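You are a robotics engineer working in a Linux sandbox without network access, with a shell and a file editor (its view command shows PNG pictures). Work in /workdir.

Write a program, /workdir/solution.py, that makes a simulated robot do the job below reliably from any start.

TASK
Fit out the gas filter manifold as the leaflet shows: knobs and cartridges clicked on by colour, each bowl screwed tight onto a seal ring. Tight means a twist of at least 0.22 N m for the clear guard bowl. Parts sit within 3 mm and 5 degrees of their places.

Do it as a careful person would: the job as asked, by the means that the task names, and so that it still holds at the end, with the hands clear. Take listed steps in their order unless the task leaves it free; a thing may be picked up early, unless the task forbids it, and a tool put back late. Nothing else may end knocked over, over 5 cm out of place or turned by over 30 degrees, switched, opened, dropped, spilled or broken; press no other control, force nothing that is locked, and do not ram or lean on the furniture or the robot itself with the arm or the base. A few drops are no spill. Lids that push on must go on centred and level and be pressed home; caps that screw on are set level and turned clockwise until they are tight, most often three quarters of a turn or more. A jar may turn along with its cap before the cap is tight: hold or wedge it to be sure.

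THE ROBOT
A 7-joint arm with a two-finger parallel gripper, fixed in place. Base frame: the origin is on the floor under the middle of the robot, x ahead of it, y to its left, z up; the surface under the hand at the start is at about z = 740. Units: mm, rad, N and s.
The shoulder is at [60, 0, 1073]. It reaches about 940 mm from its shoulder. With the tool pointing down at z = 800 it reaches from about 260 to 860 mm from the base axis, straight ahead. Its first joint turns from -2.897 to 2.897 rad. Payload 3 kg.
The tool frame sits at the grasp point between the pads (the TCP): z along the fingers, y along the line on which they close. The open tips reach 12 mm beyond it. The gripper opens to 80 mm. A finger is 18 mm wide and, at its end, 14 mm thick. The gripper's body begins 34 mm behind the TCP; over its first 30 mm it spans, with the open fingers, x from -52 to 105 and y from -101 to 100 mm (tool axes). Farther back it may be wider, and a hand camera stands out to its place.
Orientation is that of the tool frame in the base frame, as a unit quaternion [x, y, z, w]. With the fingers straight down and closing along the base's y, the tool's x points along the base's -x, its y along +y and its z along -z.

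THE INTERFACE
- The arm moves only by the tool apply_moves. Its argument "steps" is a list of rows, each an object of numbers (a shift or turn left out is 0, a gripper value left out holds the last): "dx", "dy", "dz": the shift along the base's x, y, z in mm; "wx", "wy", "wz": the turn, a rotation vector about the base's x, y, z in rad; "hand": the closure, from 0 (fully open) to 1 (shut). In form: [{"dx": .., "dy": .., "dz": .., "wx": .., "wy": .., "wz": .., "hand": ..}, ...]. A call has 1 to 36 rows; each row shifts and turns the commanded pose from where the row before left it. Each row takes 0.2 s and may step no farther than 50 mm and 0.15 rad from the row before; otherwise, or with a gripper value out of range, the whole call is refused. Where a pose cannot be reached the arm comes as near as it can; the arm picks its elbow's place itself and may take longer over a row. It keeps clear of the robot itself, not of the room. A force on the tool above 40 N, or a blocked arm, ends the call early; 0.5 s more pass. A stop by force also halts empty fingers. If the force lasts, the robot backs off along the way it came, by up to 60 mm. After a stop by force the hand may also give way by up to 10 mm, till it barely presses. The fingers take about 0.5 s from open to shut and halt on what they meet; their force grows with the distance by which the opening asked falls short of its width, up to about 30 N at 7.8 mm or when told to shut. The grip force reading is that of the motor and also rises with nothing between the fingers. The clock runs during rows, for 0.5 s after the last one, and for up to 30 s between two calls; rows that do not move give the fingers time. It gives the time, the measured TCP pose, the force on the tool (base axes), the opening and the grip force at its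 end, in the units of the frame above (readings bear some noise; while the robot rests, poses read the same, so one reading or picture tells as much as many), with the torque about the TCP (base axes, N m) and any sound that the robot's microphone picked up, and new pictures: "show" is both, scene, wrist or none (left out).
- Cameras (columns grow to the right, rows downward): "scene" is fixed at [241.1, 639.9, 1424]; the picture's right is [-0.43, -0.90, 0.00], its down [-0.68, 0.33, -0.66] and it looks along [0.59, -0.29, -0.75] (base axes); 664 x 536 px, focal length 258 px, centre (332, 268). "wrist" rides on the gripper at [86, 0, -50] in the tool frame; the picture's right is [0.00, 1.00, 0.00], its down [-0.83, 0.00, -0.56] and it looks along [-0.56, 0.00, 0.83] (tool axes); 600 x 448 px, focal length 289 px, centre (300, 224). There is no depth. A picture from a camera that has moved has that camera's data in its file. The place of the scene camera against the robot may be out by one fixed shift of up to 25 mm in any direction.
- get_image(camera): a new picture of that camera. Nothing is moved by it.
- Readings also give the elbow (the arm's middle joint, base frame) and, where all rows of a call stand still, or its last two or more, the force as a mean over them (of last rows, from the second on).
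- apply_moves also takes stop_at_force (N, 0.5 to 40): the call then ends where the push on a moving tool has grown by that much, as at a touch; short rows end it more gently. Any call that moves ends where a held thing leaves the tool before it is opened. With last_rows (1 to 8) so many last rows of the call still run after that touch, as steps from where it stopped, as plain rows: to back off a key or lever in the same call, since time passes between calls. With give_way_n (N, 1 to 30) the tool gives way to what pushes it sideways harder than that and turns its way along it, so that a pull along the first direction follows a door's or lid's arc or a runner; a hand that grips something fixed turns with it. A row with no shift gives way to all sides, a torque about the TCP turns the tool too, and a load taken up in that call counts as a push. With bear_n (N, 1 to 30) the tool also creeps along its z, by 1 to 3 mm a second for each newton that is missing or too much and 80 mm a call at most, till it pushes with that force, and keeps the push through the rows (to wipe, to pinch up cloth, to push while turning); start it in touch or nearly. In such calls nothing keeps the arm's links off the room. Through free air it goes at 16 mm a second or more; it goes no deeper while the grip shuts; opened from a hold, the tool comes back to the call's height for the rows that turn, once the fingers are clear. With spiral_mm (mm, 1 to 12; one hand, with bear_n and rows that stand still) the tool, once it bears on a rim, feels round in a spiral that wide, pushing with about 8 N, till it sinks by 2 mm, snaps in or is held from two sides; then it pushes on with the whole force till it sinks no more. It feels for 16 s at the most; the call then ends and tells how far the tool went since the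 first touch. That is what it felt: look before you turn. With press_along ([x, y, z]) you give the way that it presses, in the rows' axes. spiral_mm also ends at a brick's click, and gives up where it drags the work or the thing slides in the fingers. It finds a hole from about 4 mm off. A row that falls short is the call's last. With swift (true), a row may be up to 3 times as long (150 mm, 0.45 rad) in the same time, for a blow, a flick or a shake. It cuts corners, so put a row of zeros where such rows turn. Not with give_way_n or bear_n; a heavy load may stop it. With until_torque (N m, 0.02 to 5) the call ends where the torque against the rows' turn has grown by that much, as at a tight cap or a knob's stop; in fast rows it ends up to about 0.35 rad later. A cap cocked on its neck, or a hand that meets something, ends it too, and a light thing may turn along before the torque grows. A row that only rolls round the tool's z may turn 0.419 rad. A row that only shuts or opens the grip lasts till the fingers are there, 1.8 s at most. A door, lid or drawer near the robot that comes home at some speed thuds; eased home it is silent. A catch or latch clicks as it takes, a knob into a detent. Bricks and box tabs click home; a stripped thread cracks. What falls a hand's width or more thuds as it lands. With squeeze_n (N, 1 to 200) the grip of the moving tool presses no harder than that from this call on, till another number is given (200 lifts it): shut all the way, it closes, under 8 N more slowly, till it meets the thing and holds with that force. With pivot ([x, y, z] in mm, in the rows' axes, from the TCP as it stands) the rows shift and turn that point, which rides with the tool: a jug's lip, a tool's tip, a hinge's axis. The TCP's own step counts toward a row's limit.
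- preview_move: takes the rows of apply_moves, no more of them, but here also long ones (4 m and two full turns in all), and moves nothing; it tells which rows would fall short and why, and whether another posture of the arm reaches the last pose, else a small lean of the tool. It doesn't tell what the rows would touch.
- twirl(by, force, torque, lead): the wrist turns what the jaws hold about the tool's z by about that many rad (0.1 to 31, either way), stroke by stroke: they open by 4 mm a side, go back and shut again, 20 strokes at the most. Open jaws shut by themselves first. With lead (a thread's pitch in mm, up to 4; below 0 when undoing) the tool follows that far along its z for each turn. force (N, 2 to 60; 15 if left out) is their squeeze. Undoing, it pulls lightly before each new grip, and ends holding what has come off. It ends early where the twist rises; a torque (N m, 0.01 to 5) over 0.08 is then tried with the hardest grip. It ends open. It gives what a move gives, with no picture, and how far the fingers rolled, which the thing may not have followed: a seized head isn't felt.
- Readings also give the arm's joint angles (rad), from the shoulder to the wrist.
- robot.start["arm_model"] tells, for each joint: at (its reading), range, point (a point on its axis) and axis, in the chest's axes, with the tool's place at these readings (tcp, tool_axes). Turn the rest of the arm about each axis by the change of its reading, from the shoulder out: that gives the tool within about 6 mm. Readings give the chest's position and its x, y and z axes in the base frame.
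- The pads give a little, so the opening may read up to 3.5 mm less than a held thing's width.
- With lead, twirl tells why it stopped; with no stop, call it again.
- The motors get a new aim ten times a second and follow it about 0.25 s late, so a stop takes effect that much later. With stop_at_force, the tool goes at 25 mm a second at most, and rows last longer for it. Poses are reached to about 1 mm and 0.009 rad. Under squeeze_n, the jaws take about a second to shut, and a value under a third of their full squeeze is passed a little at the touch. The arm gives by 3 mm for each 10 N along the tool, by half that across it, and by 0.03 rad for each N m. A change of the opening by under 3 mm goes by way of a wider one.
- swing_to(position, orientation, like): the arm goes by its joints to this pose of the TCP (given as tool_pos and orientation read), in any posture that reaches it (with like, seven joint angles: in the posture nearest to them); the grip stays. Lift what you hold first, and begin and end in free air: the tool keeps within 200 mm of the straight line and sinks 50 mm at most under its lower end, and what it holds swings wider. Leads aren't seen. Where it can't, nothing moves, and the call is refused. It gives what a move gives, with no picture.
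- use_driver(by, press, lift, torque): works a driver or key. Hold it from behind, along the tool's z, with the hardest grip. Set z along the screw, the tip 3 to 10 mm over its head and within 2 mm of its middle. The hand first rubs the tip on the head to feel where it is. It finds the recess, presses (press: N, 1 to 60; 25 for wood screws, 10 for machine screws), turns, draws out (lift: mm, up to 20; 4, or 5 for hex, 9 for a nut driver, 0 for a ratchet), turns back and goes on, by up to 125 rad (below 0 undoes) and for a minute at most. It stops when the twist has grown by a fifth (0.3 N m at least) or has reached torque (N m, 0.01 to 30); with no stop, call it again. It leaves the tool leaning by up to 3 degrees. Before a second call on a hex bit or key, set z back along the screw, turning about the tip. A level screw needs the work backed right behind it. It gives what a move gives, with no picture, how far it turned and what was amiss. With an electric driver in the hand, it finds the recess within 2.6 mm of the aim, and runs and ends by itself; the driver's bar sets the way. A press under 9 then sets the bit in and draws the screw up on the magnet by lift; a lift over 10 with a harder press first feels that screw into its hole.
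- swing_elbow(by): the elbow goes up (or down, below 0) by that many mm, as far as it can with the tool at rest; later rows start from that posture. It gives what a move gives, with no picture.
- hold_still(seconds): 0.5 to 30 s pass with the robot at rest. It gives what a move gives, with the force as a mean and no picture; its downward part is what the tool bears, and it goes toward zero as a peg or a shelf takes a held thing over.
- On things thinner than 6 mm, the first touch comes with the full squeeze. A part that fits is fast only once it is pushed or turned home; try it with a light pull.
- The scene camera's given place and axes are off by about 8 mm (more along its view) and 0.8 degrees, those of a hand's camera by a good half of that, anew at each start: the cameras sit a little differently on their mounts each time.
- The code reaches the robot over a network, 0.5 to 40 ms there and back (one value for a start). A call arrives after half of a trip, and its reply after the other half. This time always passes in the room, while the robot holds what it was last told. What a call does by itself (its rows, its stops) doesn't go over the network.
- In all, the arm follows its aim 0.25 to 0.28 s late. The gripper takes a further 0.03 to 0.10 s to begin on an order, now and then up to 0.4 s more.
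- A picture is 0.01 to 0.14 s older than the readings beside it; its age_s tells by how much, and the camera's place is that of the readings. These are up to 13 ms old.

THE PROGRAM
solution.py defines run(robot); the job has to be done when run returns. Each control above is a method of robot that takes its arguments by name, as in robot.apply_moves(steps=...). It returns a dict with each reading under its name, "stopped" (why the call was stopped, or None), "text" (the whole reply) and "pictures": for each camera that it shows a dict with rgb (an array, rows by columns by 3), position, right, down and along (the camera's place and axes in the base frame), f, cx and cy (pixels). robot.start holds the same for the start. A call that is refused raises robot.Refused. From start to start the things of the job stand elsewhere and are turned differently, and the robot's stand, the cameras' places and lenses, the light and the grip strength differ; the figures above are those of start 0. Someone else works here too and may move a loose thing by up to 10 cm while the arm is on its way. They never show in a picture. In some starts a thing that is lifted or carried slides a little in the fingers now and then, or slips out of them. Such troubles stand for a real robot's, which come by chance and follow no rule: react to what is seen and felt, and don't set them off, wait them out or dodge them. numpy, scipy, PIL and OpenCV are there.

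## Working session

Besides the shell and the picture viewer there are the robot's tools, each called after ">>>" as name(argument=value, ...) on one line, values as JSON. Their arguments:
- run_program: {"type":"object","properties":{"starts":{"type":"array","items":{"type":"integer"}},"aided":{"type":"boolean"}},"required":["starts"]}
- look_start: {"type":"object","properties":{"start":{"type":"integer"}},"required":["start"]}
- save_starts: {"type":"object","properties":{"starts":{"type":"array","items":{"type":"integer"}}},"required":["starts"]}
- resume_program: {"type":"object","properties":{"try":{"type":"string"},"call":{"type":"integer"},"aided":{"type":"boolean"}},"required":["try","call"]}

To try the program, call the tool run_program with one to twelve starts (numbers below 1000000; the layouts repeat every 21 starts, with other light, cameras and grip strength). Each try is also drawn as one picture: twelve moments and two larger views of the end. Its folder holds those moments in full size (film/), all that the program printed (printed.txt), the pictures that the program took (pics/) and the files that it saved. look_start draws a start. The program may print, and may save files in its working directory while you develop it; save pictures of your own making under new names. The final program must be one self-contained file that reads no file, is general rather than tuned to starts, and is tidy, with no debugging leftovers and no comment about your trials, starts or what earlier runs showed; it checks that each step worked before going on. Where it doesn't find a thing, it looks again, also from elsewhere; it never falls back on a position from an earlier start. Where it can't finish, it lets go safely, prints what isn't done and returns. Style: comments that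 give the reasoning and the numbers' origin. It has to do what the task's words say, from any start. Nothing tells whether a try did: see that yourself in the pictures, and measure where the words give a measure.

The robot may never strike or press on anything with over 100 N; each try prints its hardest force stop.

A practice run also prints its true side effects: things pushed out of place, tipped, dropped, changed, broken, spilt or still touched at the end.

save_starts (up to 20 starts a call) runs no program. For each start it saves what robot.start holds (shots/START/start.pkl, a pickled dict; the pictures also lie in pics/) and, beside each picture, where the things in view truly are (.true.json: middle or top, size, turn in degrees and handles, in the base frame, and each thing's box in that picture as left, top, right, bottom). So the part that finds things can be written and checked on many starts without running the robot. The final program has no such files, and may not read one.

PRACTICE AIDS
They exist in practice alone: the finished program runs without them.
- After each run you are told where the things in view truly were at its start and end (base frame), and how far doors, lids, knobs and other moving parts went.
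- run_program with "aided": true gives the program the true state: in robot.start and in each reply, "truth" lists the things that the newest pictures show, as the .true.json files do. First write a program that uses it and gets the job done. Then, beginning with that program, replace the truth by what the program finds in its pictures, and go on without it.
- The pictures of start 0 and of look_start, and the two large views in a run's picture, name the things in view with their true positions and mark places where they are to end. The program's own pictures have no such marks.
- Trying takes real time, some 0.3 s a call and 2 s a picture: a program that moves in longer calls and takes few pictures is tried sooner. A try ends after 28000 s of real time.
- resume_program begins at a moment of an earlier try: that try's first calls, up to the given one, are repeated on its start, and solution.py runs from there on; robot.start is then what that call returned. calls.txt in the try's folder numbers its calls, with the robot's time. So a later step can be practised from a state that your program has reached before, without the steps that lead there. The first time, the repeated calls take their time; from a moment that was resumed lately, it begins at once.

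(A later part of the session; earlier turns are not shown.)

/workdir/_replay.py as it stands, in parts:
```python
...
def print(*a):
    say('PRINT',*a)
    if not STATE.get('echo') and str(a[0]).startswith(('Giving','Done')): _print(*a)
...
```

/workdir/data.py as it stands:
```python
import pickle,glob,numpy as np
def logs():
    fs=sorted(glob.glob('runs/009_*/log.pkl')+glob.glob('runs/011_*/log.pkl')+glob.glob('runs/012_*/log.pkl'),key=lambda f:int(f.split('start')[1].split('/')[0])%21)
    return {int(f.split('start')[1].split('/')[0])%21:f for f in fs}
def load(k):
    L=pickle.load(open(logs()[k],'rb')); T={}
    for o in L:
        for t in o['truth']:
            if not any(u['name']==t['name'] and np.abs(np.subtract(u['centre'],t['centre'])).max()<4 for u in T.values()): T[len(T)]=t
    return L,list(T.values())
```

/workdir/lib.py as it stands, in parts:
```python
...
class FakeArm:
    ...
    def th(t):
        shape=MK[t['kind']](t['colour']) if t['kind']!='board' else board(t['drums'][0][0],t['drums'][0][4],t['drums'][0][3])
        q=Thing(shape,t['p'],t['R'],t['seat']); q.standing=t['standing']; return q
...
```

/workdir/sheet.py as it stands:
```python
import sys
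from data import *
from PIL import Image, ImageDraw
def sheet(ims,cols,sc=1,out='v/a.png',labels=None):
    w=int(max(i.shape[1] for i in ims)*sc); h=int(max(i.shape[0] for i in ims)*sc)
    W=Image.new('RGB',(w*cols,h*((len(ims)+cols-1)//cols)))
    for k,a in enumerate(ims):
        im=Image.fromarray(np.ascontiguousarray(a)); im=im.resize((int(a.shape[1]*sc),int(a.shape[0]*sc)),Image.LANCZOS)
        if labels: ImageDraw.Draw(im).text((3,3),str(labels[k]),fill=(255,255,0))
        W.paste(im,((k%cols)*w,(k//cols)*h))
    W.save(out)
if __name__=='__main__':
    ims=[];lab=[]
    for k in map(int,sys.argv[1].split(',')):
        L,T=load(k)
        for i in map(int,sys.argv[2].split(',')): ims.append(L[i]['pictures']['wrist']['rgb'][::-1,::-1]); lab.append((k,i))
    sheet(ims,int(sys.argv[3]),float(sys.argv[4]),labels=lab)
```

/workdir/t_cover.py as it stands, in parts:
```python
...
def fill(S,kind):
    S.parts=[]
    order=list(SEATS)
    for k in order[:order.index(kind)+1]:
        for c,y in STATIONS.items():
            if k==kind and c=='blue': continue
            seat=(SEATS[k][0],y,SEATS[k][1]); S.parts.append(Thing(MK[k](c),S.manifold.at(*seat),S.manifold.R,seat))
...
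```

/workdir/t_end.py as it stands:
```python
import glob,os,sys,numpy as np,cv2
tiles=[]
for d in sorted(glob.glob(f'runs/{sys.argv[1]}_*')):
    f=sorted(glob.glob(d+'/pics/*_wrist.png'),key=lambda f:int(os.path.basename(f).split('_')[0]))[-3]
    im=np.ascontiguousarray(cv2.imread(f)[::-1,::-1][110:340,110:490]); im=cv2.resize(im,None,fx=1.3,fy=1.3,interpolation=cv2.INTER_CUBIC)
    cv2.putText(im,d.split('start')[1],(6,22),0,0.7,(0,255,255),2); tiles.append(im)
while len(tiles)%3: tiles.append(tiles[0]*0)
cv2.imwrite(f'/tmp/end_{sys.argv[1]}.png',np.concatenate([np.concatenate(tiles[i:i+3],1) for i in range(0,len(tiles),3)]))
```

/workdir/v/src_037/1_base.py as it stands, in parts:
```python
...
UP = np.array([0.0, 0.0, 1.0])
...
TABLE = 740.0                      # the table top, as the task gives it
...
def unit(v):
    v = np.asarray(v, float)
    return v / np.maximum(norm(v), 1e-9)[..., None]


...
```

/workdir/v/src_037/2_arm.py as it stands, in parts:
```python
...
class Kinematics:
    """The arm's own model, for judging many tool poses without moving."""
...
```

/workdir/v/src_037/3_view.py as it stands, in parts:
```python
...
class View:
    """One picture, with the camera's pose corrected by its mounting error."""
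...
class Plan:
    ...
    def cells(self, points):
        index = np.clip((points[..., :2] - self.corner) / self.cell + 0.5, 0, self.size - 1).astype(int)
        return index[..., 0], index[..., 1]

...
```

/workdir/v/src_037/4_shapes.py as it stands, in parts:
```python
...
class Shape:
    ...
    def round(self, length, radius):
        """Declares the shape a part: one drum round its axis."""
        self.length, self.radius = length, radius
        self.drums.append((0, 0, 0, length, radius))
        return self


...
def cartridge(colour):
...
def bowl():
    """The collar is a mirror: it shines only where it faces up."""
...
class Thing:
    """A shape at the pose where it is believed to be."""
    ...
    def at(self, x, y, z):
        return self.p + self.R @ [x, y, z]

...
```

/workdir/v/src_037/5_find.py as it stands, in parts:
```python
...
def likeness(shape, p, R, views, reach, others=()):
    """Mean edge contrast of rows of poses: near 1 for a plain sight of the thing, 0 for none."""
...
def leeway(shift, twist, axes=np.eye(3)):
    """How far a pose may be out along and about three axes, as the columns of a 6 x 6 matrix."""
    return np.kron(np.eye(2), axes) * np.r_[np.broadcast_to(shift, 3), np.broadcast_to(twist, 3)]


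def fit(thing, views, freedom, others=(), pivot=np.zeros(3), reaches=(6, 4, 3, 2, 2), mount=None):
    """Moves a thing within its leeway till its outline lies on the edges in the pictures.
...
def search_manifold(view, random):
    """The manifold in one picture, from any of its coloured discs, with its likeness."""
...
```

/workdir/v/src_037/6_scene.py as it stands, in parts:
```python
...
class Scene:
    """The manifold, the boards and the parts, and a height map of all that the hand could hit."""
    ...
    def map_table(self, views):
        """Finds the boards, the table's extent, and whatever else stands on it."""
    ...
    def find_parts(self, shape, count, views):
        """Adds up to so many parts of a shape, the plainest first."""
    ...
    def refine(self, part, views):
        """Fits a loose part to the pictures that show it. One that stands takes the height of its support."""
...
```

View /tmp/end_037.png

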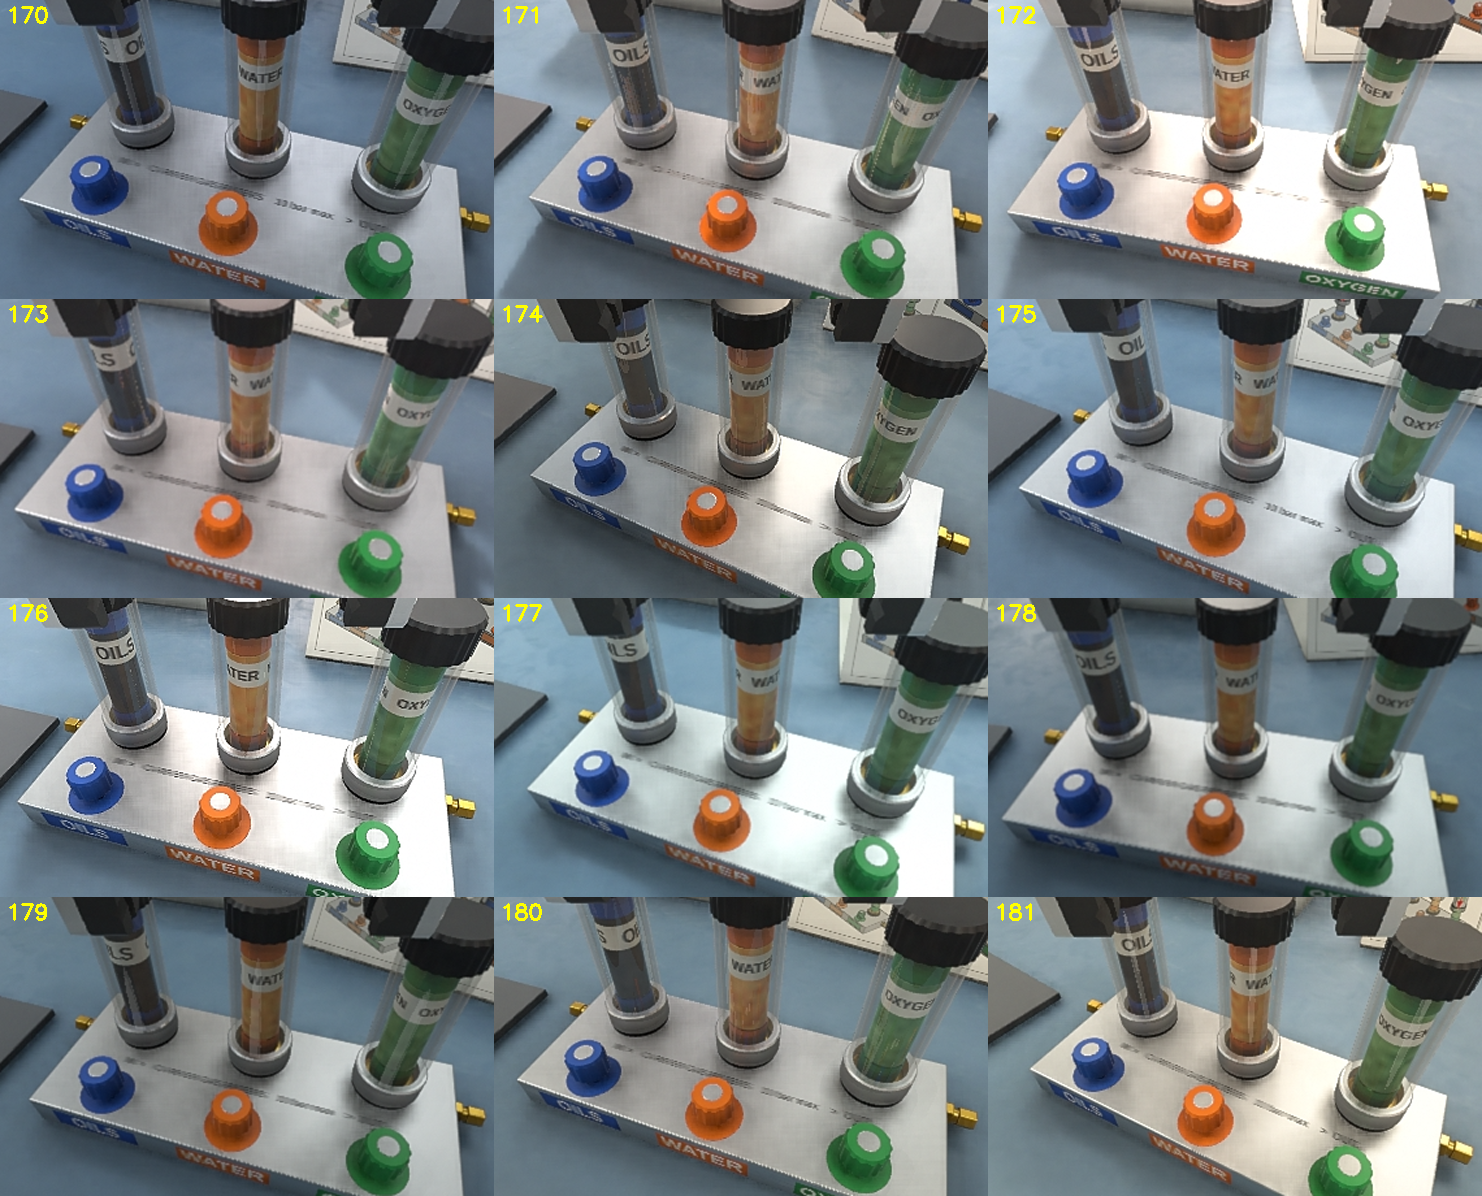

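>>> run_program(starts=[182,183,184,185,186,187,188,189,190])

```text
start 182: the program ran to its end; ended at 1377 s after 966 calls; force stops 0; side effects: none; picture: runs/038_start182/film.png
truly, at the start (base frame, mm): black seal ring middle [68.0, 666.0, 760.0], turned -44.0 degrees; black seal ring middle [121.0, 614.0, 760.0], turned -44.0 degrees; black seal ring middle [174.0, 562.0, 760.0], turned -44.0 degrees; blue valve knob middle [567.0, 195.0, 758.0], turned 107.0 degrees; blue oil cartridge middle [648.0, 311.0, 787.0], turned -13.0 degrees; clear guard bowl middle [158.0, 820.0, 799.0], turned 9.0 degrees; orange valve knob middle [478.0, 171.0, 748.0], turned -26.0 degrees; orange water cartridge middle [700.0, 174.0, 797.0], turned -60.0 degrees; clear guard bowl middle [230.0, 720.0, 799.0], turned -67.0 degrees; green valve knob middle [569.0, 107.0, 758.0], turned -155.0 degrees; green oxygen cartridge middle [535.0, 279.0, 797.0], turned -86.0 degrees; clear guard bowl middle [228.0, 609.0, 809.0], turned -172.0 degrees; cartridge board middle [584.0, 204.0, 749.0], turned -47.0 degrees
truly, at the end (base frame, mm): black seal ring middle [406.0, 491.0, 768.0], turned -75.0 degrees; black seal ring middle [468.0, 429.0, 768.0], turned -1.0 degrees; black seal ring middle [344.0, 553.0, 768.0], turned -167.0 degrees; blue valve knob middle [301.0, 510.0, 781.0], turned 137.0 degrees; blue oil cartridge middle [663.0, 533.0, 753.0], turned 54.0 degrees; clear guard bowl middle [158.0, 820.0, 799.0], turned 9.0 degrees; orange valve knob middle [363.0, 448.0, 781.0], turned -11.0 degrees; orange water cartridge middle [406.0, 491.0, 826.0], turned -16.0 degrees; clear guard bowl middle [230.0, 720.0, 799.0], turned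 -67.0 degrees; green valve knob middle [425.0, 386.0, 781.0], turned -125.0 degrees; green oxygen cartridge middle [468.0, 429.0, 826.0], turned -70.0 degrees; clear guard bowl middle [220.0, 426.0, 799.0], turned -172.0 degrees; gas filter leaflet middle [801.0, 598.0, 873.0], turned -38.0 degrees; filter manifold middle [388.0, 473.0, 764.0], turned -45.0 degrees; cartridge board middle [584.0, 204.0, 749.0], turned -47.0 degrees
Trying again: the arm was stopped on its way (stopped in row 9: the held thing left the tool; the commanded pose is now the measured one).
Trying again: the ring is not in the fingers.
Trying again: the ring was not where it had been.
Trying again: the arm was stopped on its way (stopped in row 15: the held thing left the tool; the commanded pose is now the measured one).
Trying again: the blue cartridge is not in the fingers.
Trying again: no cartridge can be gripped.
Trying again: no cartridge can be gripped.
One view is left out: the arm cannot get there (it found no way there; nothing moved).
Trying again: no cartridge can be gripped.
One view is left out: the arm cannot get there (it found no way there; nothing moved).
Trying again: no cartridge can be gripped.
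Trying again: no cartridge can be gripped.
Trying again: no cartridge can be gripped.
Trying again: no cartridge can be gripped.
Trying again: no cartridge can be gripped.
Trying again: no cartridge can be gripped.
Trying again: no cartridge can be gripped.
One view is left out: the arm cannot get there (it found no way there; nothing moved).
Trying again: no cartridge can be gripped.
One view is left out: the arm cannot get there (it found no way there; nothing moved).
Trying again: no cartridge can be gripped.
One view is left out: the arm cannot get there (it found no way there; nothing moved).
Trying again: no cartridge can be gripped.
Trying again: no cartridge can be gripped.
Trying again: no cartridge can be gripped.
Trying again: no cartridge can be gripped.
One view is left out: the arm cannot get there (it found no way there; nothing moved).
Trying again: no cartridge can be gripped.
Trying again: no cartridge can be gripped.
One view is left out: the arm cannot get there (it found no way there; nothing moved).
Trying again: no cartridge can be gripped.
Trying again: no cartridge can be gripped.
Giving up: the searches and tries for the cartridges are used up.
Not done: the cartridge at the blue station.
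Not done: the bowl at the green station.
Not done: the bowl at the orange station.
Not done: the bowl at the blue station.

start 183: the program ran to its end; ended at 1232 s after 598 calls; force stops 0; side effects: none; picture: runs/038_start183/film.png
truly, at the start (base frame, mm): black seal ring middle [75.0, 715.0, 760.0], turned -44.0 degrees; black seal ring middle [128.0, 663.0, 760.0], turned -44.0 degrees; black seal ring middle [180.0, 611.0, 760.0], turned -44.0 degrees; blue valve knob middle [548.0, 194.0, 754.0], turned -27.0 degrees; blue oil cartridge middle [660.0, 273.0, 797.0], turned -128.0 degrees; clear guard bowl middle [153.0, 857.0, 799.0], turned 162.0 degrees; orange valve knob middle [493.0, 221.0, 752.0], turned -37.0 degrees; orange water cartridge middle [760.0, 183.0, 787.0], turned 64.0 degrees; clear guard bowl middle [265.0, 806.0, 761.0], turned 129.0 degrees; green valve knob middle [663.0, 161.0, 758.0], turned 59.0 degrees; green oxygen cartridge middle [543.0, 335.0, 797.0], turned 46.0 degrees; clear guard bowl middle [254.0, 642.0, 809.0], turned 121.0 degrees; cartridge board middle [615.0, 262.0, 749.0], turned -45.0 degrees
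truly, at the end (base frame, mm): black seal ring middle [442.0, 526.0, 768.0], turned -119.0 degrees; blue valve knob middle [337.0, 546.0, 781.0], turned 21.0 degrees; blue oil cartridge middle [380.0, 589.0, 826.0], turned -99.0 degrees; clear guard bowl middle [442.0, 527.0, 829.0], turned -123.0 degrees; orange valve knob middle [399.0, 484.0, 781.0], turned 152.0 degrees; orange water cartridge middle [442.0, 527.0, 826.0], turned 106.0 degrees; clear guard bowl middle [380.0, 589.0, 829.0], turned -26.0 degrees; green valve knob middle [461.0, 421.0, 781.0], turned 104.0 degrees; green oxygen cartridge middle [504.0, 464.0, 826.0], turned 60.0 degrees; clear guard bowl middle [504.0, 464.0, 829.0], turned 83.0 degrees; filter manifold middle [424.0, 509.0, 764.0], turned -45.0 degrees; cartridge board middle [615.0, 262.0, 749.0], turned -45.0 degrees; gas filter leaflet middle [789.0, 541.0, 873.0], turned -37.0 degrees; bowl board middle [154.0, 690.0, 751.0], turned -44.0 degrees
Trying again: the arm was stopped on its way (stopped in row 29: the held thing left the tool; the commanded pose is now the measured one).
Trying again: the orange cartridge is not in the fingers.
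Done: all knobs, rings, cartridges and bowls are fitted.

start 184: the program ran to its end; ended at 980 s after 466 calls; force stops 0; side effects: none; picture: runs/038_start184/film.png
truly, at the start (base frame, mm): black seal ring middle [515.0, 524.0, 760.0], turned -84.0 degrees; black seal ring middle [523.0, 451.0, 760.0], turned -84.0 degrees; blue valve knob middle [549.0, -56.0, 758.0], turned 78.0 degrees; blue oil cartridge middle [708.0, -90.0, 787.0], turned 52.0 degrees; clear guard bowl middle [716.0, 557.0, 799.0], turned -157.0 degrees; orange valve knob middle [483.0, -2.0, 758.0], turned 131.0 degrees; orange water cartridge middle [688.0, -214.0, 787.0], turned -36.0 degrees; clear guard bowl middle [686.0, 490.0, 799.0], turned -172.0 degrees; green valve knob middle [520.0, -199.0, 758.0], turned 65.0 degrees; green oxygen cartridge middle [701.0, 5.0, 787.0], turned -103.0 degrees; clear guard bowl middle [607.0, 460.0, 809.0], turned -84.0 degrees; filter manifold middle [610.0, 210.0, 764.0], turned -90.0 degrees; cartridge board middle [544.0, -103.0, 749.0], turned -84.0 degrees
truly, at the end (base frame, mm): blue valve knob middle [574.0, 298.0, 781.0], turned 123.0 degrees; blue oil cartridge middle [635.0, 298.0, 826.0], turned 97.0 degrees; clear guard bowl middle [635.0, 298.0, 829.0], turned -82.0 degrees; orange valve knob middle [573.0, 210.0, 781.0], turned 131.0 degrees; orange water cartridge middle [635.0, 210.0, 826.0], turned -6.0 degrees; clear guard bowl middle [634.0, 210.0, 829.0], turned 159.0 degrees; green valve knob middle [573.0, 122.0, 781.0], turned 94.0 degrees; green oxygen cartridge middle [635.0, 122.0, 826.0], turned -88.0 degrees; clear guard bowl middle [634.0, 122.0, 829.0], turned -141.0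 degrees; filter manifold middle [609.0, 210.0, 764.0], turned -90.0 degrees; cartridge board middle [544.0, -103.0, 749.0], turned -84.0 degrees; bowl board middle [553.0, 528.0, 751.0], turned -84.0 degrees; gas filter leaflet middle [991.0, -12.0, 873.0], turned -86.0 degrees
Trying again: the green knob was not where it had been.
Done: all knobs, rings, cartridges and bowls are fitted.

start 185: the program ran to its end; ended at 1124 s after 553 calls; force stops 0; side effects: none; picture: runs/038_start185/film.png
truly, at the start (base frame, mm): black seal ring middle [60.0, 691.0, 760.0], turned -43.0 degrees; black seal ring middle [113.0, 640.0, 760.0], turned -43.0 degrees; black seal ring middle [167.0, 590.0, 760.0], turned -43.0 degrees; blue valve knob middle [489.0, 157.0, 748.0], turned -34.0 degrees; blue oil cartridge middle [675.0, 258.0, 797.0], turned 169.0 degrees; clear guard bowl middle [66.0, 784.0, 799.0], turned -77.0 degrees; orange valve knob middle [448.0, 211.0, 748.0], turned 127.0 degrees; orange water cartridge middle [685.0, 187.0, 797.0], turned -154.0 degrees; clear guard bowl middle [214.0, 826.0, 761.0], turned 140.0 degrees; green valve knob middle [661.0, 81.0, 748.0], turned -70.0 degrees; green oxygen cartridge middle [578.0, 286.0, 797.0], turned 143.0 degrees; clear guard bowl middle [259.0, 744.0, 799.0], turned 56.0 degrees; cartridge board middle [590.0, 229.0, 749.0], turned -44.0 degrees
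truly, at the end (base frame, mm): black seal ring middle [406.0, 490.0, 768.0], turned -75.0 degrees; blue valve knob middle [300.0, 509.0, 781.0], turned -5.0 degrees; blue oil cartridge middle [343.0, 552.0, 826.0], turned -161.0 degrees; clear guard bowl middle [406.0, 490.0, 829.0], turned -105.0 degrees; orange valve knob middle [363.0, 447.0, 781.0], turned 126.0 degrees; orange water cartridge middle [406.0, 491.0, 826.0], turned -109.0 degrees; clear guard bowl middle [343.0, 552.0, 829.0], turned -88.0 degrees; green valve knob middle [425.0, 385.0, 781.0], turned 50.0 degrees; green oxygen cartridge middle [468.0, 428.0, 826.0], turned 158.0 degrees; clear guard bowl middle [468.0, 428.0, 829.0], turned 27.0 degrees; filter manifold middle [388.0, 472.0, 764.0], turned -45.0 degrees; cartridge board middle [590.0, 229.0, 749.0], turned -44.0 degrees; gas filter leaflet middle [770.0, 541.0, 873.0], turned -44.0 degrees; bowl board middle [139.0, 668.0, 751.0], turned -43.0 degrees
Done: all knobs, rings, cartridges and bowls are fitted.

start 186: the program ran to its end; ended at 1529 s after 928 calls; force stops 0; side effects: none; picture: runs/038_start186/film.png
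truly, at the start (base frame, mm): black seal ring middle [482.0, 644.0, 760.0], turned -90.0 degrees; black seal ring middle [482.0, 570.0, 760.0], turned -90.0 degrees; black seal ring middle [482.0, 496.0, 760.0], turned -90.0 degrees; blue valve knob middle [453.0, -41.0, 758.0], turned -80.0 degrees; blue oil cartridge middle [536.0, -27.0, 797.0], turned -80.0 degrees; clear guard bowl middle [651.0, 692.0, 799.0], turned -128.0 degrees; orange valve knob middle [439.0, 2.0, 758.0], turned 155.0 degrees; orange water cartridge middle [659.0, -72.0, 787.0], turned 144.0 degrees; clear guard bowl middle [632.0, 617.0, 799.0], turned 58.0 degrees; green valve knob middle [544.0, -190.0, 748.0], turned 106.0 degrees; green oxygen cartridge middle [659.0, -14.0, 787.0], turned -5.0 degrees; clear guard bowl middle [658.0, 489.0, 799.0], turned 94.0 degrees; filter manifold middle [560.0, 260.0, 764.0], turned -90.0 degrees; cartridge board middle [491.0, -35.0, 749.0], turned -80.0 degrees
truly, at the end (base frame, mm): blue valve knob middle [526.0, 349.0, 781.0], turned 68.0 degrees; blue oil cartridge middle [587.0, 348.0, 826.0], turned -52.0 degrees; clear guard bowl middle [587.0, 348.0, 829.0], turned 64.0 degrees; orange valve knob middle [524.0, 261.0, 781.0], turned -117.0 degrees; orange water cartridge middle [585.0, 260.0, 826.0], turned 172.0 degrees; clear guard bowl middle [585.0, 260.0, 829.0], turned 72.0 degrees; green valve knob middle [523.0, 173.0, 781.0], turned 135.0 degrees; green oxygen cartridge middle [584.0, 172.0, 826.0], turned 52.0 degrees; clear guard bowl middle [583.0, 172.0, 829.0], turned 36.0 degrees; filter manifold middle [560.0, 261.0, 764.0], turned -91.0 degrees; cartridge board middle [491.0, -35.0, 749.0], turned -80.0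 degrees; gas filter leaflet middle [891.0, 24.0, 873.0], turned -84.0 degrees; bowl board middle [520.0, 570.0, 751.0], turned -90.0 degrees
Trying again: the bowl was not where it had been.
Trying again: the bowl was not where it had been.
Trying again: the bowl was not where it had been.
Trying again: the bowl was not where it had been.
Trying again: the bowl was not where it had been.
Trying again: the bowl was not where it had been.
Trying again: the bowl was not where it had been.
Trying again: the bowl was not where it had been.
Trying again: the bowl was not where it had been.
Trying again: the bowl was not where it had been.
Trying again: the bowl was not where it had been.
Trying again: the bowl was not where it had been.
Trying again: the bowl was not where it had been.
Trying again: the bowl was not where it had been.
Done: all knobs, rings, cartridges and bowls are fitted.

start 187: the program ran to its end; ended at 1379 s after 740 calls; force stops 0; side effects: none; picture: runs/038_start187/film.png
truly, at the start (base frame, mm): black seal ring middle [40.0, 707.0, 760.0], turned -44.0 degrees; black seal ring middle [93.0, 655.0, 760.0], turned -44.0 degrees; blue valve knob middle [482.0, 313.0, 758.0], turned 10.0 degrees; blue oil cartridge middle [597.0, 361.0, 753.0], turned 133.0 degrees; clear guard bowl middle [146.0, 844.0, 799.0], turned -172.0 degrees; orange valve knob middle [394.0, 294.0, 758.0], turned -15.0 degrees; orange water cartridge middle [667.0, 231.0, 787.0], turned 46.0 degrees; clear guard bowl middle [90.0, 745.0, 809.0], turned 139.0 degrees; green valve knob middle [480.0, 193.0, 758.0], turned 115.0 degrees; green oxygen cartridge middle [554.0, 433.0, 787.0], turned -123.0 degrees; clear guard bowl middle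 [250.0, 778.0, 761.0], turned -47.0 degrees; filter manifold middle [318.0, 544.0, 764.0], turned -45.0 degrees; bowl board middle [67.0, 734.0, 751.0], turned -44.0 degrees
truly, at the end (base frame, mm): blue valve knob middle [231.0, 583.0, 781.0], turned 54.0 degrees; blue oil cartridge middle [275.0, 626.0, 826.0], turned -73.0 degrees; clear guard bowl middle [336.0, 562.0, 829.0], turned -179.0 degrees; orange valve knob middle [292.0, 520.0, 781.0], turned -1.0 degrees; orange water cartridge middle [336.0, 562.0, 826.0], turned 90.0 degrees; clear guard bowl middle [397.0, 499.0, 829.0], turned 96.0 degrees; green valve knob middle [354.0, 457.0, 781.0], turned 140.0 degrees; green oxygen cartridge middle [398.0, 500.0, 826.0], turned -109.0 degrees; clear guard bowl middle [275.0, 625.0, 829.0], turned 133.0 degrees; filter manifold middle [318.0, 545.0, 764.0], turned -46.0 degrees; cartridge board middle [491.0, 270.0, 749.0], turned -50.0 degrees; gas filter leaflet middle [715.0, 670.0, 873.0], turned -42.0 degrees; bowl board middle [67.0, 734.0, 751.0], turned -44.0 degrees
truly, parts that move: white sample mailer front wall turns from 90 (shut) to 0 (open) degrees: 0 at the start, 0 to 0 on the way, 0 at the end
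Trying again: the arm was stopped on its way (stopped in row 25: the held thing left the tool; the commanded pose is now the measured one).
Trying again: the blue cartridge is not in the fingers.
Trying again: the arm was stopped on its way (stopped in row 7: the held thing left the tool; the commanded pose is now the measured one).
Trying again: the bowl is not in the fingers.
Done: all knobs, rings, cartridges and bowls are fitted.

start 188: the program ran to its end; ended at 1003 s after 490 calls; force stops 0; side effects: none; picture: runs/038_start188/film.png
truly, at the start (base frame, mm): black seal ring middle [504.0, 605.0, 760.0], turned -79.0 degrees; black seal ring middle [518.0, 533.0, 760.0], turned -79.0 degrees; black seal ring middle [532.0, 460.0, 760.0], turned -79.0 degrees; blue valve knob middle [593.0, -77.0, 758.0], turned 66.0 degrees; blue oil cartridge middle [686.0, -71.0, 787.0], turned 149.0 degrees; clear guard bowl middle [708.0, 615.0, 799.0], turned -44.0 degrees; orange valve knob middle [552.0, -30.0, 758.0], turned 56.0 degrees; orange water cartridge middle [692.0, -140.0, 787.0], turned -166.0 degrees; clear guard bowl middle [588.0, 527.0, 809.0], turned 162.0 degrees; green valve knob middle [583.0, -242.0, 748.0], turned 109.0 degrees; green oxygen cartridge middle [669.0, -5.0, 787.0], turned -6.0 degrees; clear guard bowl middle [712.0, 398.0, 799.0], turned -178.0 degrees; bowl board middle [555.0, 540.0, 751.0], turned -79.0 degrees
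truly, at the end (base frame, mm): blue valve knob middle [575.0, 298.0, 781.0], turned 99.0 degrees; blue oil cartridge middle [636.0, 298.0, 826.0], turned -152.0 degrees; clear guard bowl middle [636.0, 297.0, 829.0], turned 32.0 degrees; orange valve knob middle [574.0, 210.0, 781.0], turned 86.0 degrees; orange water cartridge middle [636.0, 209.0, 826.0], turned -136.0 degrees; clear guard bowl middle [634.0, 121.0, 829.0], turned 111.0 degrees; green valve knob middle [573.0, 122.0, 781.0], turned -161.0 degrees; green oxygen cartridge middle [635.0, 121.0, 826.0], turned 23.0 degrees; clear guard bowl middle [635.0, 209.0, 829.0], turned -156.0 degrees; filter manifold middle [610.0, 210.0, 764.0], turned -91.0 degrees; gas filter leaflet middle [867.0, -3.0, 873.0], turned -101.0 degrees; cartridge board middle [566.0, -96.0, 749.0], turned -92.0 degrees
Trying again: the blue knob was not where it had been.
Done: all knobs, rings, cartridges and bowls are fitted.

start 189: the program ran to its end; ended at 1514 s after 807 calls; force stops 0; side effects: none; picture: runs/038_start189/film.png
truly, at the start (base frame, mm): black seal ring middle [533.0, 643.0, 760.0], turned -89.0 degrees; black seal ring middle [535.0, 569.0, 760.0], turned -89.0 degrees; black seal ring middle [537.0, 495.0, 760.0], turned -89.0 degrees; blue valve knob middle [567.0, -37.0, 758.0], turned -105.0 degrees; blue oil cartridge middle [702.0, -105.0, 787.0], turned -155.0 degrees; clear guard bowl middle [606.0, 707.0, 799.0], turned 143.0 degrees; orange valve knob middle [532.0, 24.0, 758.0], turned -90.0 degrees; orange water cartridge middle [647.0, -175.0, 787.0], turned -163.0 degrees; clear guard bowl middle [649.0, 627.0, 809.0], turned -49.0 degrees;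 green valve knob middle [552.0, -199.0, 748.0], turned -77.0 degrees; green oxygen cartridge middle [720.0, 2.0, 753.0], turned 84.0 degrees; clear guard bowl middle [599.0, 388.0, 786.0], turned 174.0 degrees; filter manifold middle [610.0, 260.0, 764.0], turned -90.0 degrees
truly, at the end (base frame, mm): blue valve knob middle [575.0, 348.0, 781.0], turned -76.0 degrees; blue oil cartridge middle [636.0, 348.0, 826.0], turned -112.0 degrees; clear guard bowl middle [635.0, 260.0, 829.0], turned -39.0 degrees; orange valve knob middle [574.0, 260.0, 781.0], turned -46.0 degrees; orange water cartridge middle [635.0, 260.0, 826.0], turned -119.0 degrees; clear guard bowl middle [634.0, 172.0, 829.0], turned -24.0 degrees; green valve knob middle [573.0, 172.0, 781.0], turned -123.0 degrees; green oxygen cartridge middle [634.0, 172.0, 826.0], turned 124.0 degrees; clear guard bowl middle [636.0, 348.0, 829.0], turned -46.0 degrees; filter manifold middle [610.0, 260.0, 764.0], turned -90.0 degrees; gas filter leaflet middle [885.0, 63.0, 873.0], turned -100.0 degrees; cartridge board middle [570.0, -50.0, 749.0], turned -90.0 degrees; bowl board middle [573.0, 570.0, 751.0], turned -89.0 degrees
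Trying again: the arm was stopped on its way (stopped in row 30: the held thing left the tool; the commanded pose is now the measured one).
Trying again: the bowl is not in the fingers.
Trying again: the arm was stopped on its way (stopped in row 9: the held thing left the tool; the commanded pose is now the measured one).
Trying again: the green cartridge is not in the fingers.
Trying again: the arm was stopped on its way (stopped in row 2: the held thing left the tool; the commanded pose is now the measured one).
Trying again: the green cartridge is not in the fingers.
Trying again: the bowl was not where it had been.
Trying again: the arm was stopped on its way (stopped in row 23: the held thing left the tool; the commanded pose is now the measured one).
Trying again: the bowl is not in the fingers.
Done: all knobs, rings, cartridges and bowls are fitted.

start 190: the program ran to its end; ended at 1031 s after 513 calls; force stops 0; side effects: none; picture: runs/038_start190/film.png
truly, at the start (base frame, mm): black seal ring middle [470.0, 592.0, 760.0], turned -93.0 degrees; black seal ring middle [466.0, 518.0, 760.0], turned -93.0 degrees; black seal ring middle [462.0, 444.0, 760.0], turned -93.0 degrees; blue valve knob middle [482.0, -100.0, 758.0], turned -90.0 degrees; blue oil cartridge middle [528.0, -75.0, 797.0], turned 35.0 degrees; clear guard bowl middle [545.0, 571.0, 809.0], turned 23.0 degrees; orange valve knob middle [478.0, 4.0, 758.0], turned 25.0 degrees; orange water cartridge middle [528.0, -246.0, 787.0], turned 114.0 degrees; clear guard bowl middle [635.0, 466.0, 799.0], turned 5.0 degrees; green valve knob middle [440.0, -156.0, 758.0], turned -173.0 degrees; green oxygen cartridge middle [665.0, -58.0, 787.0], turned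 -44.0 degrees; clear guard bowl middle [545.0, 440.0, 809.0], turned -93.0 degrees; filter manifold middle [560.0, 210.0, 764.0], turned -90.0 degrees; bowl board middle [504.0, 516.0, 751.0], turned -93.0 degrees
truly, at the end (base frame, mm): blue valve knob middle [524.0, 297.0, 781.0], turned -15.0 degrees; blue oil cartridge middle [585.0, 297.0, 826.0], turned 80.0 degrees; clear guard bowl middle [585.0, 297.0, 829.0], turned -3.0 degrees; orange valve knob middle [524.0, 209.0, 781.0], turned 70.0 degrees; orange water cartridge middle [585.0, 209.0, 825.0], turned 159.0 degrees; clear guard bowl middle [585.0, 209.0, 829.0], turned 6.0 degrees; green valve knob middle [523.0, 121.0, 781.0], turned -166.0 degrees; green oxygen cartridge middle [584.0, 121.0, 825.0], turned -28.0 degrees; clear guard bowl middle [584.0, 121.0, 829.0], turned -145.0 degrees; filter manifold middle [560.0, 209.0, 764.0], turned -90.0 degrees; cartridge board middle [520.0, -100.0, 749.0], turned -90.0 degrees; gas filter leaflet middle [910.0, 14.0, 873.0], turned -79.0 degrees; bowl board middle [504.0, 516.0, 751.0], turned -93.0 degrees
Trying again: the arm was stopped on its way (stopped in row 7: the held thing left the tool; the commanded pose is now the measured one).
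Trying again: the bowl is not in the fingers.
Trying again: the arm was stopped on its way (stopped in row 16: the held thing left the tool; the commanded pose is now the measured one).
Trying again: the bowl is not in the fingers.
Done: all knobs, rings, cartridges and bowls are fitted.
```

```bash
cd /workdir; cat runs/038_start186/pics/002_wrist.json | tr -d ' \n'; echo; grep -n twirl runs/038_start186/calls.txt; ls runs/038_start186/pics | grep wrist.png | sed 's/_wrist.png//' | sort -n | tr '\n' ' ' | cut -c300-1200; ls t_*.py | tr '\n' ' '; grep -l "json" t_*.py *.py | sort -u
```

```text
{"position":[326.0,239.1,1123.5],"right":[-0.0012,1.0,-0.001],"down":[0.8262,0.0015,0.5635],"along":[0.5635,-0.0001,-0.8262],"f":288.8,"cx":300.0,"cy":224.0,"age_s":0.022}
353:353 602.4 s twirl
354:354 640.2 s twirl
393:393 753.6 s twirl
394:394 792.4 s twirl
913:913 1472.2 s twirl
914:914 1510.8 s twirl
 457 461 464 467 470 473 476 481 484 488 491 495 498 504 507 510 513 521 523 530 533 537 540 543 546 549 552 556 559 563 566 570 573 579 582 585 588 595 602 605 609 612 615 618 621 624 628 631 634 638 641 648 651 654 657 664 670 673 677 680 683 686 689 692 697 700 703 707 710 716 719 722 725 732 738 741 745 749 752 755 758 761 765 768 771 775 778 784 787 790 793 801 807 810 814 817 820 823 826 829 833 836 839 843 846 852 855 859 862 869 875 878 882 885 888 891 894 897 901 903 907 910 915 918 924 927 930 933 940 942 953 955 969 978 981 984 987 
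t_106.py t_108.py t_113.py t_133.py t_133b.py t_133c.py t_158.py t_161.py t_161b.py t_cal.py t_carry.py t_cover.py t_cover_plot.py t_dim.py t_drops.py t_end.py t_flip.py t_ghost.py t_ghost2.py t_ghost3.py t_ground.py t_h2.py t_held.py t_hold.py t_hold2.py t_hold3.py t_hold4.py t_insp.py t_insp2.py t_insp3.py t_insp4.py t_insp5.py t_insp6.py t_insp7.py t_inv.py t_k48.py t_like.py t_map.py t_moved.py t_p2.py t_parts.py t_plan.py t_relax.py t_rep.py t_rf2.py t_rf3.py t_ring.py t_ring2.py t_ringfind.py t_row.py t_seat.py t_seed.py t_show.py t_slide.py t_snapgrip.py t_survey.py t_tp.py t_v.py t_w.py t_x.py lay.py
show_truth.py
t_133.py
```

```bash
cd /workdir && cat t_133.py; python3 - <<'EOF'
import cv2,numpy as np
t=[]
for d,ns in (('038_start186',(504,507,510,513,521,523,595,664)),):
    for n in ns:
        im=np.ascontiguousarray(cv2.imread(f'/workdir/runs/{d}/pics/{n}_wrist.png')[::-1,::-1]); im=cv2.resize(im,None,fx=.62,fy=.62,interpolation=cv2.INTER_AREA); cv2.putText(im,str(n),(6,22),0,0.7,(0,255,255),2); t.append(im)
import glob,os
fs=sorted(glob.glob('/workdir/runs/038_start182/pics/*_wrist.png'),key=lambda f:int(os.path.basename(f).split('_')[0]))[-4:]
for f in fs:
    im=np.ascontiguousarray(cv2.imread(f)[::-1,::-1]); im=cv2.resize(im,None,fx=.62,fy=.62,interpolation=cv2.INTER_AREA); cv2.putText(im,'182:'+os.path.basename(f)[:4],(6,22),0,0.7,(0,255,255),2); t.append(im)
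cv2.imwrite('/tmp/l.png',np.concatenate([np.concatenate(t[i:i+4],1) for i in (0,4,8)]))
EOF
```

```text
# dev: rebuilds the scene of a final-build try from its pictures
from lib import *
import json
from PIL import Image
d='runs/024_start133'
start=pickle.load(open('shots/133/start.pkl','rb'))
K=Kinematics(start)
pic=start['pictures']['wrist']; R0=Rotation.from_quat(start['orientation']).as_matrix()
eye=(np.array(pic['position'])-start['tool_pos'])@R0
C0=R0.T@np.array([pic[k] for k in('right','down','along')]).T
def view(n,mount,width=80):
    j=json.load(open(f'{d}/pics/{n:03d}_wrist.json')); j['rgb']=np.array(Image.open(f'{d}/pics/{n:03d}_wrist.png').convert('RGB'))
    C=np.array([j[k] for k in('right','down','along')]).T; R=Rotation.from_matrix(C@C0.T).as_matrix()
    class A: pass
    A.R=R; A.p=np.array(j['position'])-R@eye; A.width=width
    return View(j,A,mount)
if __name__=='__main__':
    mount=np.zeros(6); rnd=np.random.default_rng(0)
    v,found=search_manifold(view(2,mount),rnd); print(v,found.p); found.p[2]=TABLE
    S=Scene(found,rnd)
    views=[view(n,mount) for n in (6,9,13,17,20)]
    print(fit(found,views,leeway([20,20,0],[0,0,.05]),[],reaches=(12,9,6,4,3,2,2,2),mount=mount),mount,found.p)
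    views+=[view(n,mount) for n in (25,28,32,39,43,46)]
    S.map_table(views)
    last=[view(n,mount) for n in (663,666,670,673)]
    S.find_parts(bowl(),3,last)
    for q in S.parts: print(q,q.middle,q.axis,q.standing)
    pickle.dump(dict(manifold=dict(kind='manifold',colour=None,p=found.p,R=found.R,seat=None,standing=False),corner=S.plan.corner,
       boards=[dict(kind='board',drums=b.shape.drums,p=b.p,R=b.R,seat=None,standing=False) for b in S.boards],
       parts=[dict(kind=q.shape.kind,colour=q.shape.colour,p=q.p,R=q.R,seat=q.seat,standing=q.standing) for q in S.parts],failures=[],
       maps={k:getattr(S,k) for k in('table','bare','heaps','into_heap')},mount=mount),open('v/snap_133.pkl','wb'))
    P=Planner(S,K,None)
    im=cv2.applyColorMap(np.uint8(np.clip(P.heights-TABLE,0,255)),cv2.COLORMAP_TURBO); im[~S.table]//=3
    cv2.imwrite('/tmp/h.png',np.ascontiguousarray(im[::-1,::-1]))
    cv2.imwrite('/tmp/l.png',np.concatenate([np.concatenate([overlay(v,S.parts) for v in last[i:i+2]],1) for i in (0,2)])[...,::-1])
```

View /tmp/l.png

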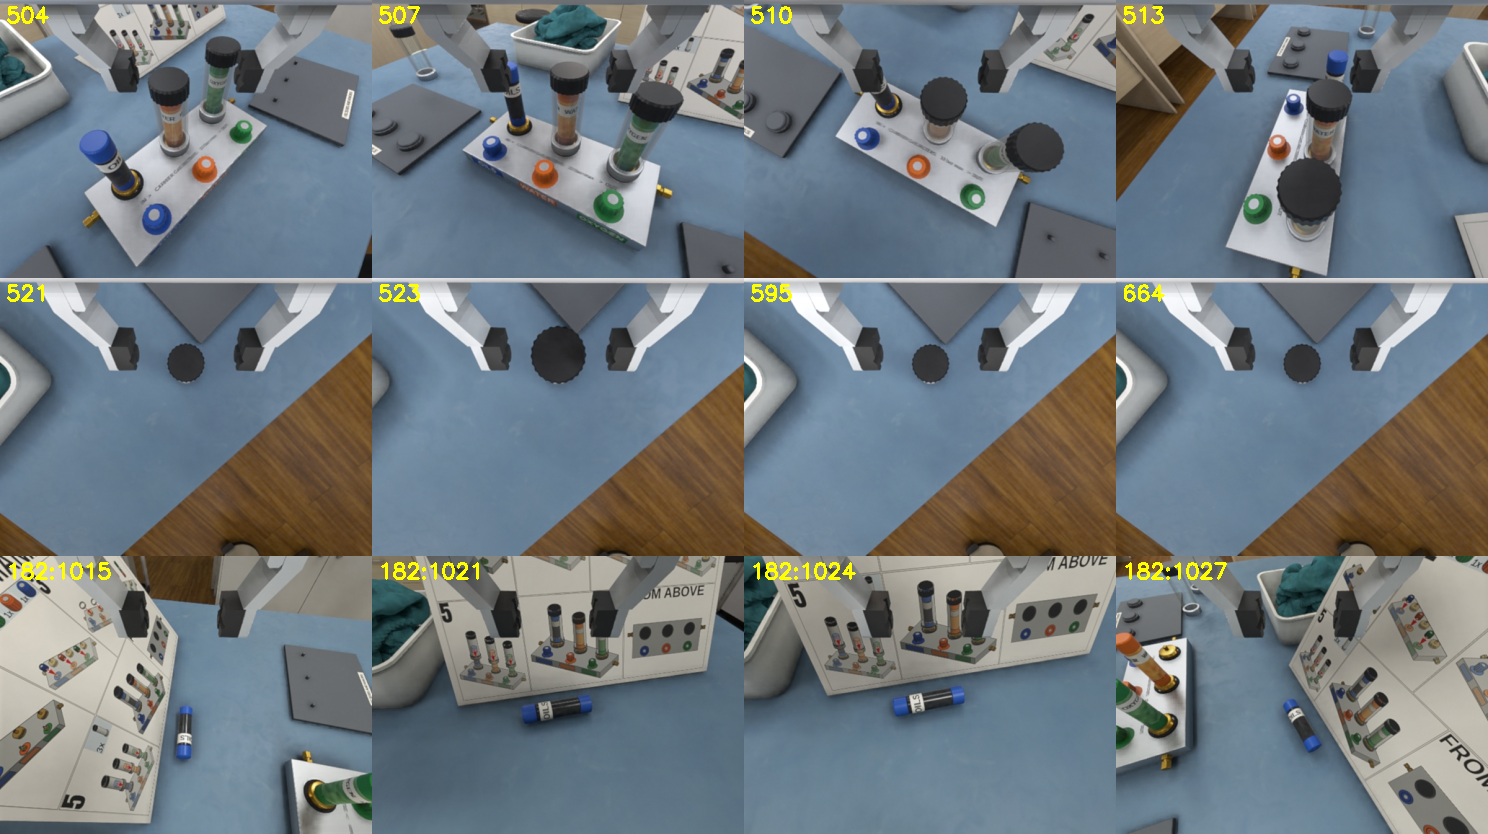

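```bash
cd /workdir && cat > t_tidy.py <<'EOF'
# dev: rebuilds the scene of a final-build try from its pictures
from lib import *
import json,glob,os
from PIL import Image
class Run:
    def __init__(s,d):
        s.d=d; s.ns=sorted(int(os.path.basename(f).split('_')[0]) for f in glob.glob(d+'/pics/*_wrist.png'))
        start=pickle.load(open('shots/133/start.pkl','rb')); s.K=Kinematics(start)
        pic=start['pictures']['wrist']; R0=Rotation.from_quat(start['orientation']).as_matrix()
        s.eye=(np.array(pic['position'])-start['tool_pos'])@R0; s.C0=R0.T@np.array([pic[k] for k in('right','down','along')]).T
        s.mount=np.zeros(6); rnd=np.random.default_rng(0); i=1
        while True:
            v,found=search_manifold(s.view(s.ns[i]),rnd); i+=1
            if v>.45: break
        found.p[2]=TABLE; s.S=Scene(found,rnd); views=[s.view(n) for n in s.ns[i:i+5]]
        fit(found,views,leeway([20,20,0],[0,0,.05]),[],reaches=(12,9,6,4,3,2,2,2),mount=s.mount)
        s.views=views+[s.view(n) for n in s.ns[i+5:i+11]]; s.S.map_table(s.views)
    def view(s,n,width=80):
        j=json.load(open(f'{s.d}/pics/{n:03d}_wrist.json')); j['rgb']=np.array(Image.open(f'{s.d}/pics/{n:03d}_wrist.png').convert('RGB'))
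        C=np.array([j[k] for k in('right','down','along')]).T; R=Rotation.from_matrix(C@s.C0.T).as_matrix()
        class A: pass
        A.R=R; A.p=np.array(j['position'])-R@s.eye; A.width=width
        return View(j,A,s.mount)
    def snap(s,name):
        S=s.S; th=lambda t:dict(kind=t.shape.kind,colour=t.shape.colour,p=t.p,R=t.R,standing=t.standing,seat=t.seat,drums=t.shape.drums)
        pickle.dump(dict(mount=s.mount,manifold=th(S.manifold),boards=[th(b) for b in S.boards],parts=[th(q) for q in S.parts],failures=[],maps={k:getattr(S,k) for k in('table','bare','heaps','into_heap')},corner=S.plan.corner),open(f'v/snap_{name}.pkl','wb'))
if __name__=='__main__':
    r=Run('runs/038_start186'); S=r.S
    q=Thing(bowl(),np.array([651.,692,740]),np.eye(3)); q.standing=True
    for n in (521,523,595,664):
        v=r.view(n,58); S.refine(q,[v]); print(n,q.p,v.eye,round(S.likeness(q,[v]),2))
    r=Run('runs/038_start182'); S=r.S; V=[r.view(n,39) for n in r.ns[-4:]]
    S.find_parts(cartridge('blue'),1,V); q=S.parts[0]; print(q.middle,q.axis)
    from t_cover import fill
    fill(S,'cartridge'); S.parts.append(q); r.snap('182')
    side=unit(np.cross(q.axis,UP)); side*=np.sign(side@q.middle)
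    for h in (7,47,88): print(h,[int(S.heaps[S.plan.cells(q.at(0,0,h)+side*d)]-TABLE) for d in range(10,60,4)])
    for f in sorted(glob.glob('shots/*/pics/*.true.json'))[:60]:
        for t in (lambda j: j if isinstance(j,list) else j.get('things',[]))(json.load(open(f))):
            if 'leaflet' in t['name'] or 'tub' in t['name']: last=globals().setdefault('seen',{}); last[t['name']]=t
    print(globals().get('seen'))
EOF
python3 t_tidy.py; grep -n "left the tool\|" runs/038_start182/calls.txt | sed -n '1p' >/dev/null; ls runs/038_start182/pics | grep wrist.png | sed 's/_wrist.png//' | sort -n | awk '$1>300 && $1<560' | tr '\n' ' '
```

```text
521 [651.22 692.48 740.  ] [ 664.96  705.86 1063.23] 0.41
523 [651.16 693.02 740.  ] [664.86 705.06 998.83] 0.37
595 [651.2  692.22 740.  ] [ 664.85  705.49 1064.24] 0.41
664 [650.53 692.5  740.  ] [ 664.05  704.75 1063.21] 0.38
[663.74 533.17 752.65] [-0.81  0.59  0.02]
7 [0, 0, 0, 0, 0, 0, 0, 0, 90, 96, 107, 116, 121]
47 [0, 0, 0, 0, 0, 0, 0, 0, 89, 93, 104, 110, 119]
88 [0, 0, 0, 0, 0, 0, 0, 0, 89, 93, 101, 110, 116]
{'gas filter leaflet': {'name': 'gas filter leaflet', 'centre': [885.0, 63.0, 873.0], 'size': [420.0, 193.0, 265.0], 'yaw': -100.0, 'tilt': 0, 'foot_top_z': [740.0, 1005.0], 'box': [196, 286, 485, 448]}}
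301 304 308 310 315 318 321 324 327 331 334 337 341 344 355 358 367 369 379 381 402 405 408 411 415 417 428 430 442 446 456 458 473 475 489 492 496 499 502 505 508 511 515 518 522 525 528 531 534 540 543 546 549 553 556 559 
```

```bash
cd /workdir && cmp solution.py v/solution_037.py && echo same && wc -l src/*.py && cat build.sh && ls runs | tail -25
```

```text
same
   73 src/1_base.py
  203 src/2_arm.py
  149 src/3_view.py
  223 src/4_shapes.py
  177 src/5_find.py
  200 src/6_scene.py
  273 src/7_hand.py
  473 src/8_job.py
 1771 total
#!/bin/bash
cd /workdir; cat src/[0-9]*.py "$@" > solution.py; python3 -m py_compile solution.py
033_start219
034_start218
035_start218
036_start218
037_start170
037_start171
037_start172
037_start173
037_start174
037_start175
037_start176
037_start177
037_start178
037_start179
037_start180
037_start181
038_start182
038_start183
038_start184
038_start185
038_start186
038_start187
038_start188
038_start189
038_start190
```

```bash
cd /workdir && python3 t_end.py 038 && ls -la /tmp/end_038.png
```

```text
-rw-r--r-- 1 agent agent 1880931 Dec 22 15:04 /tmp/end_038.png
```

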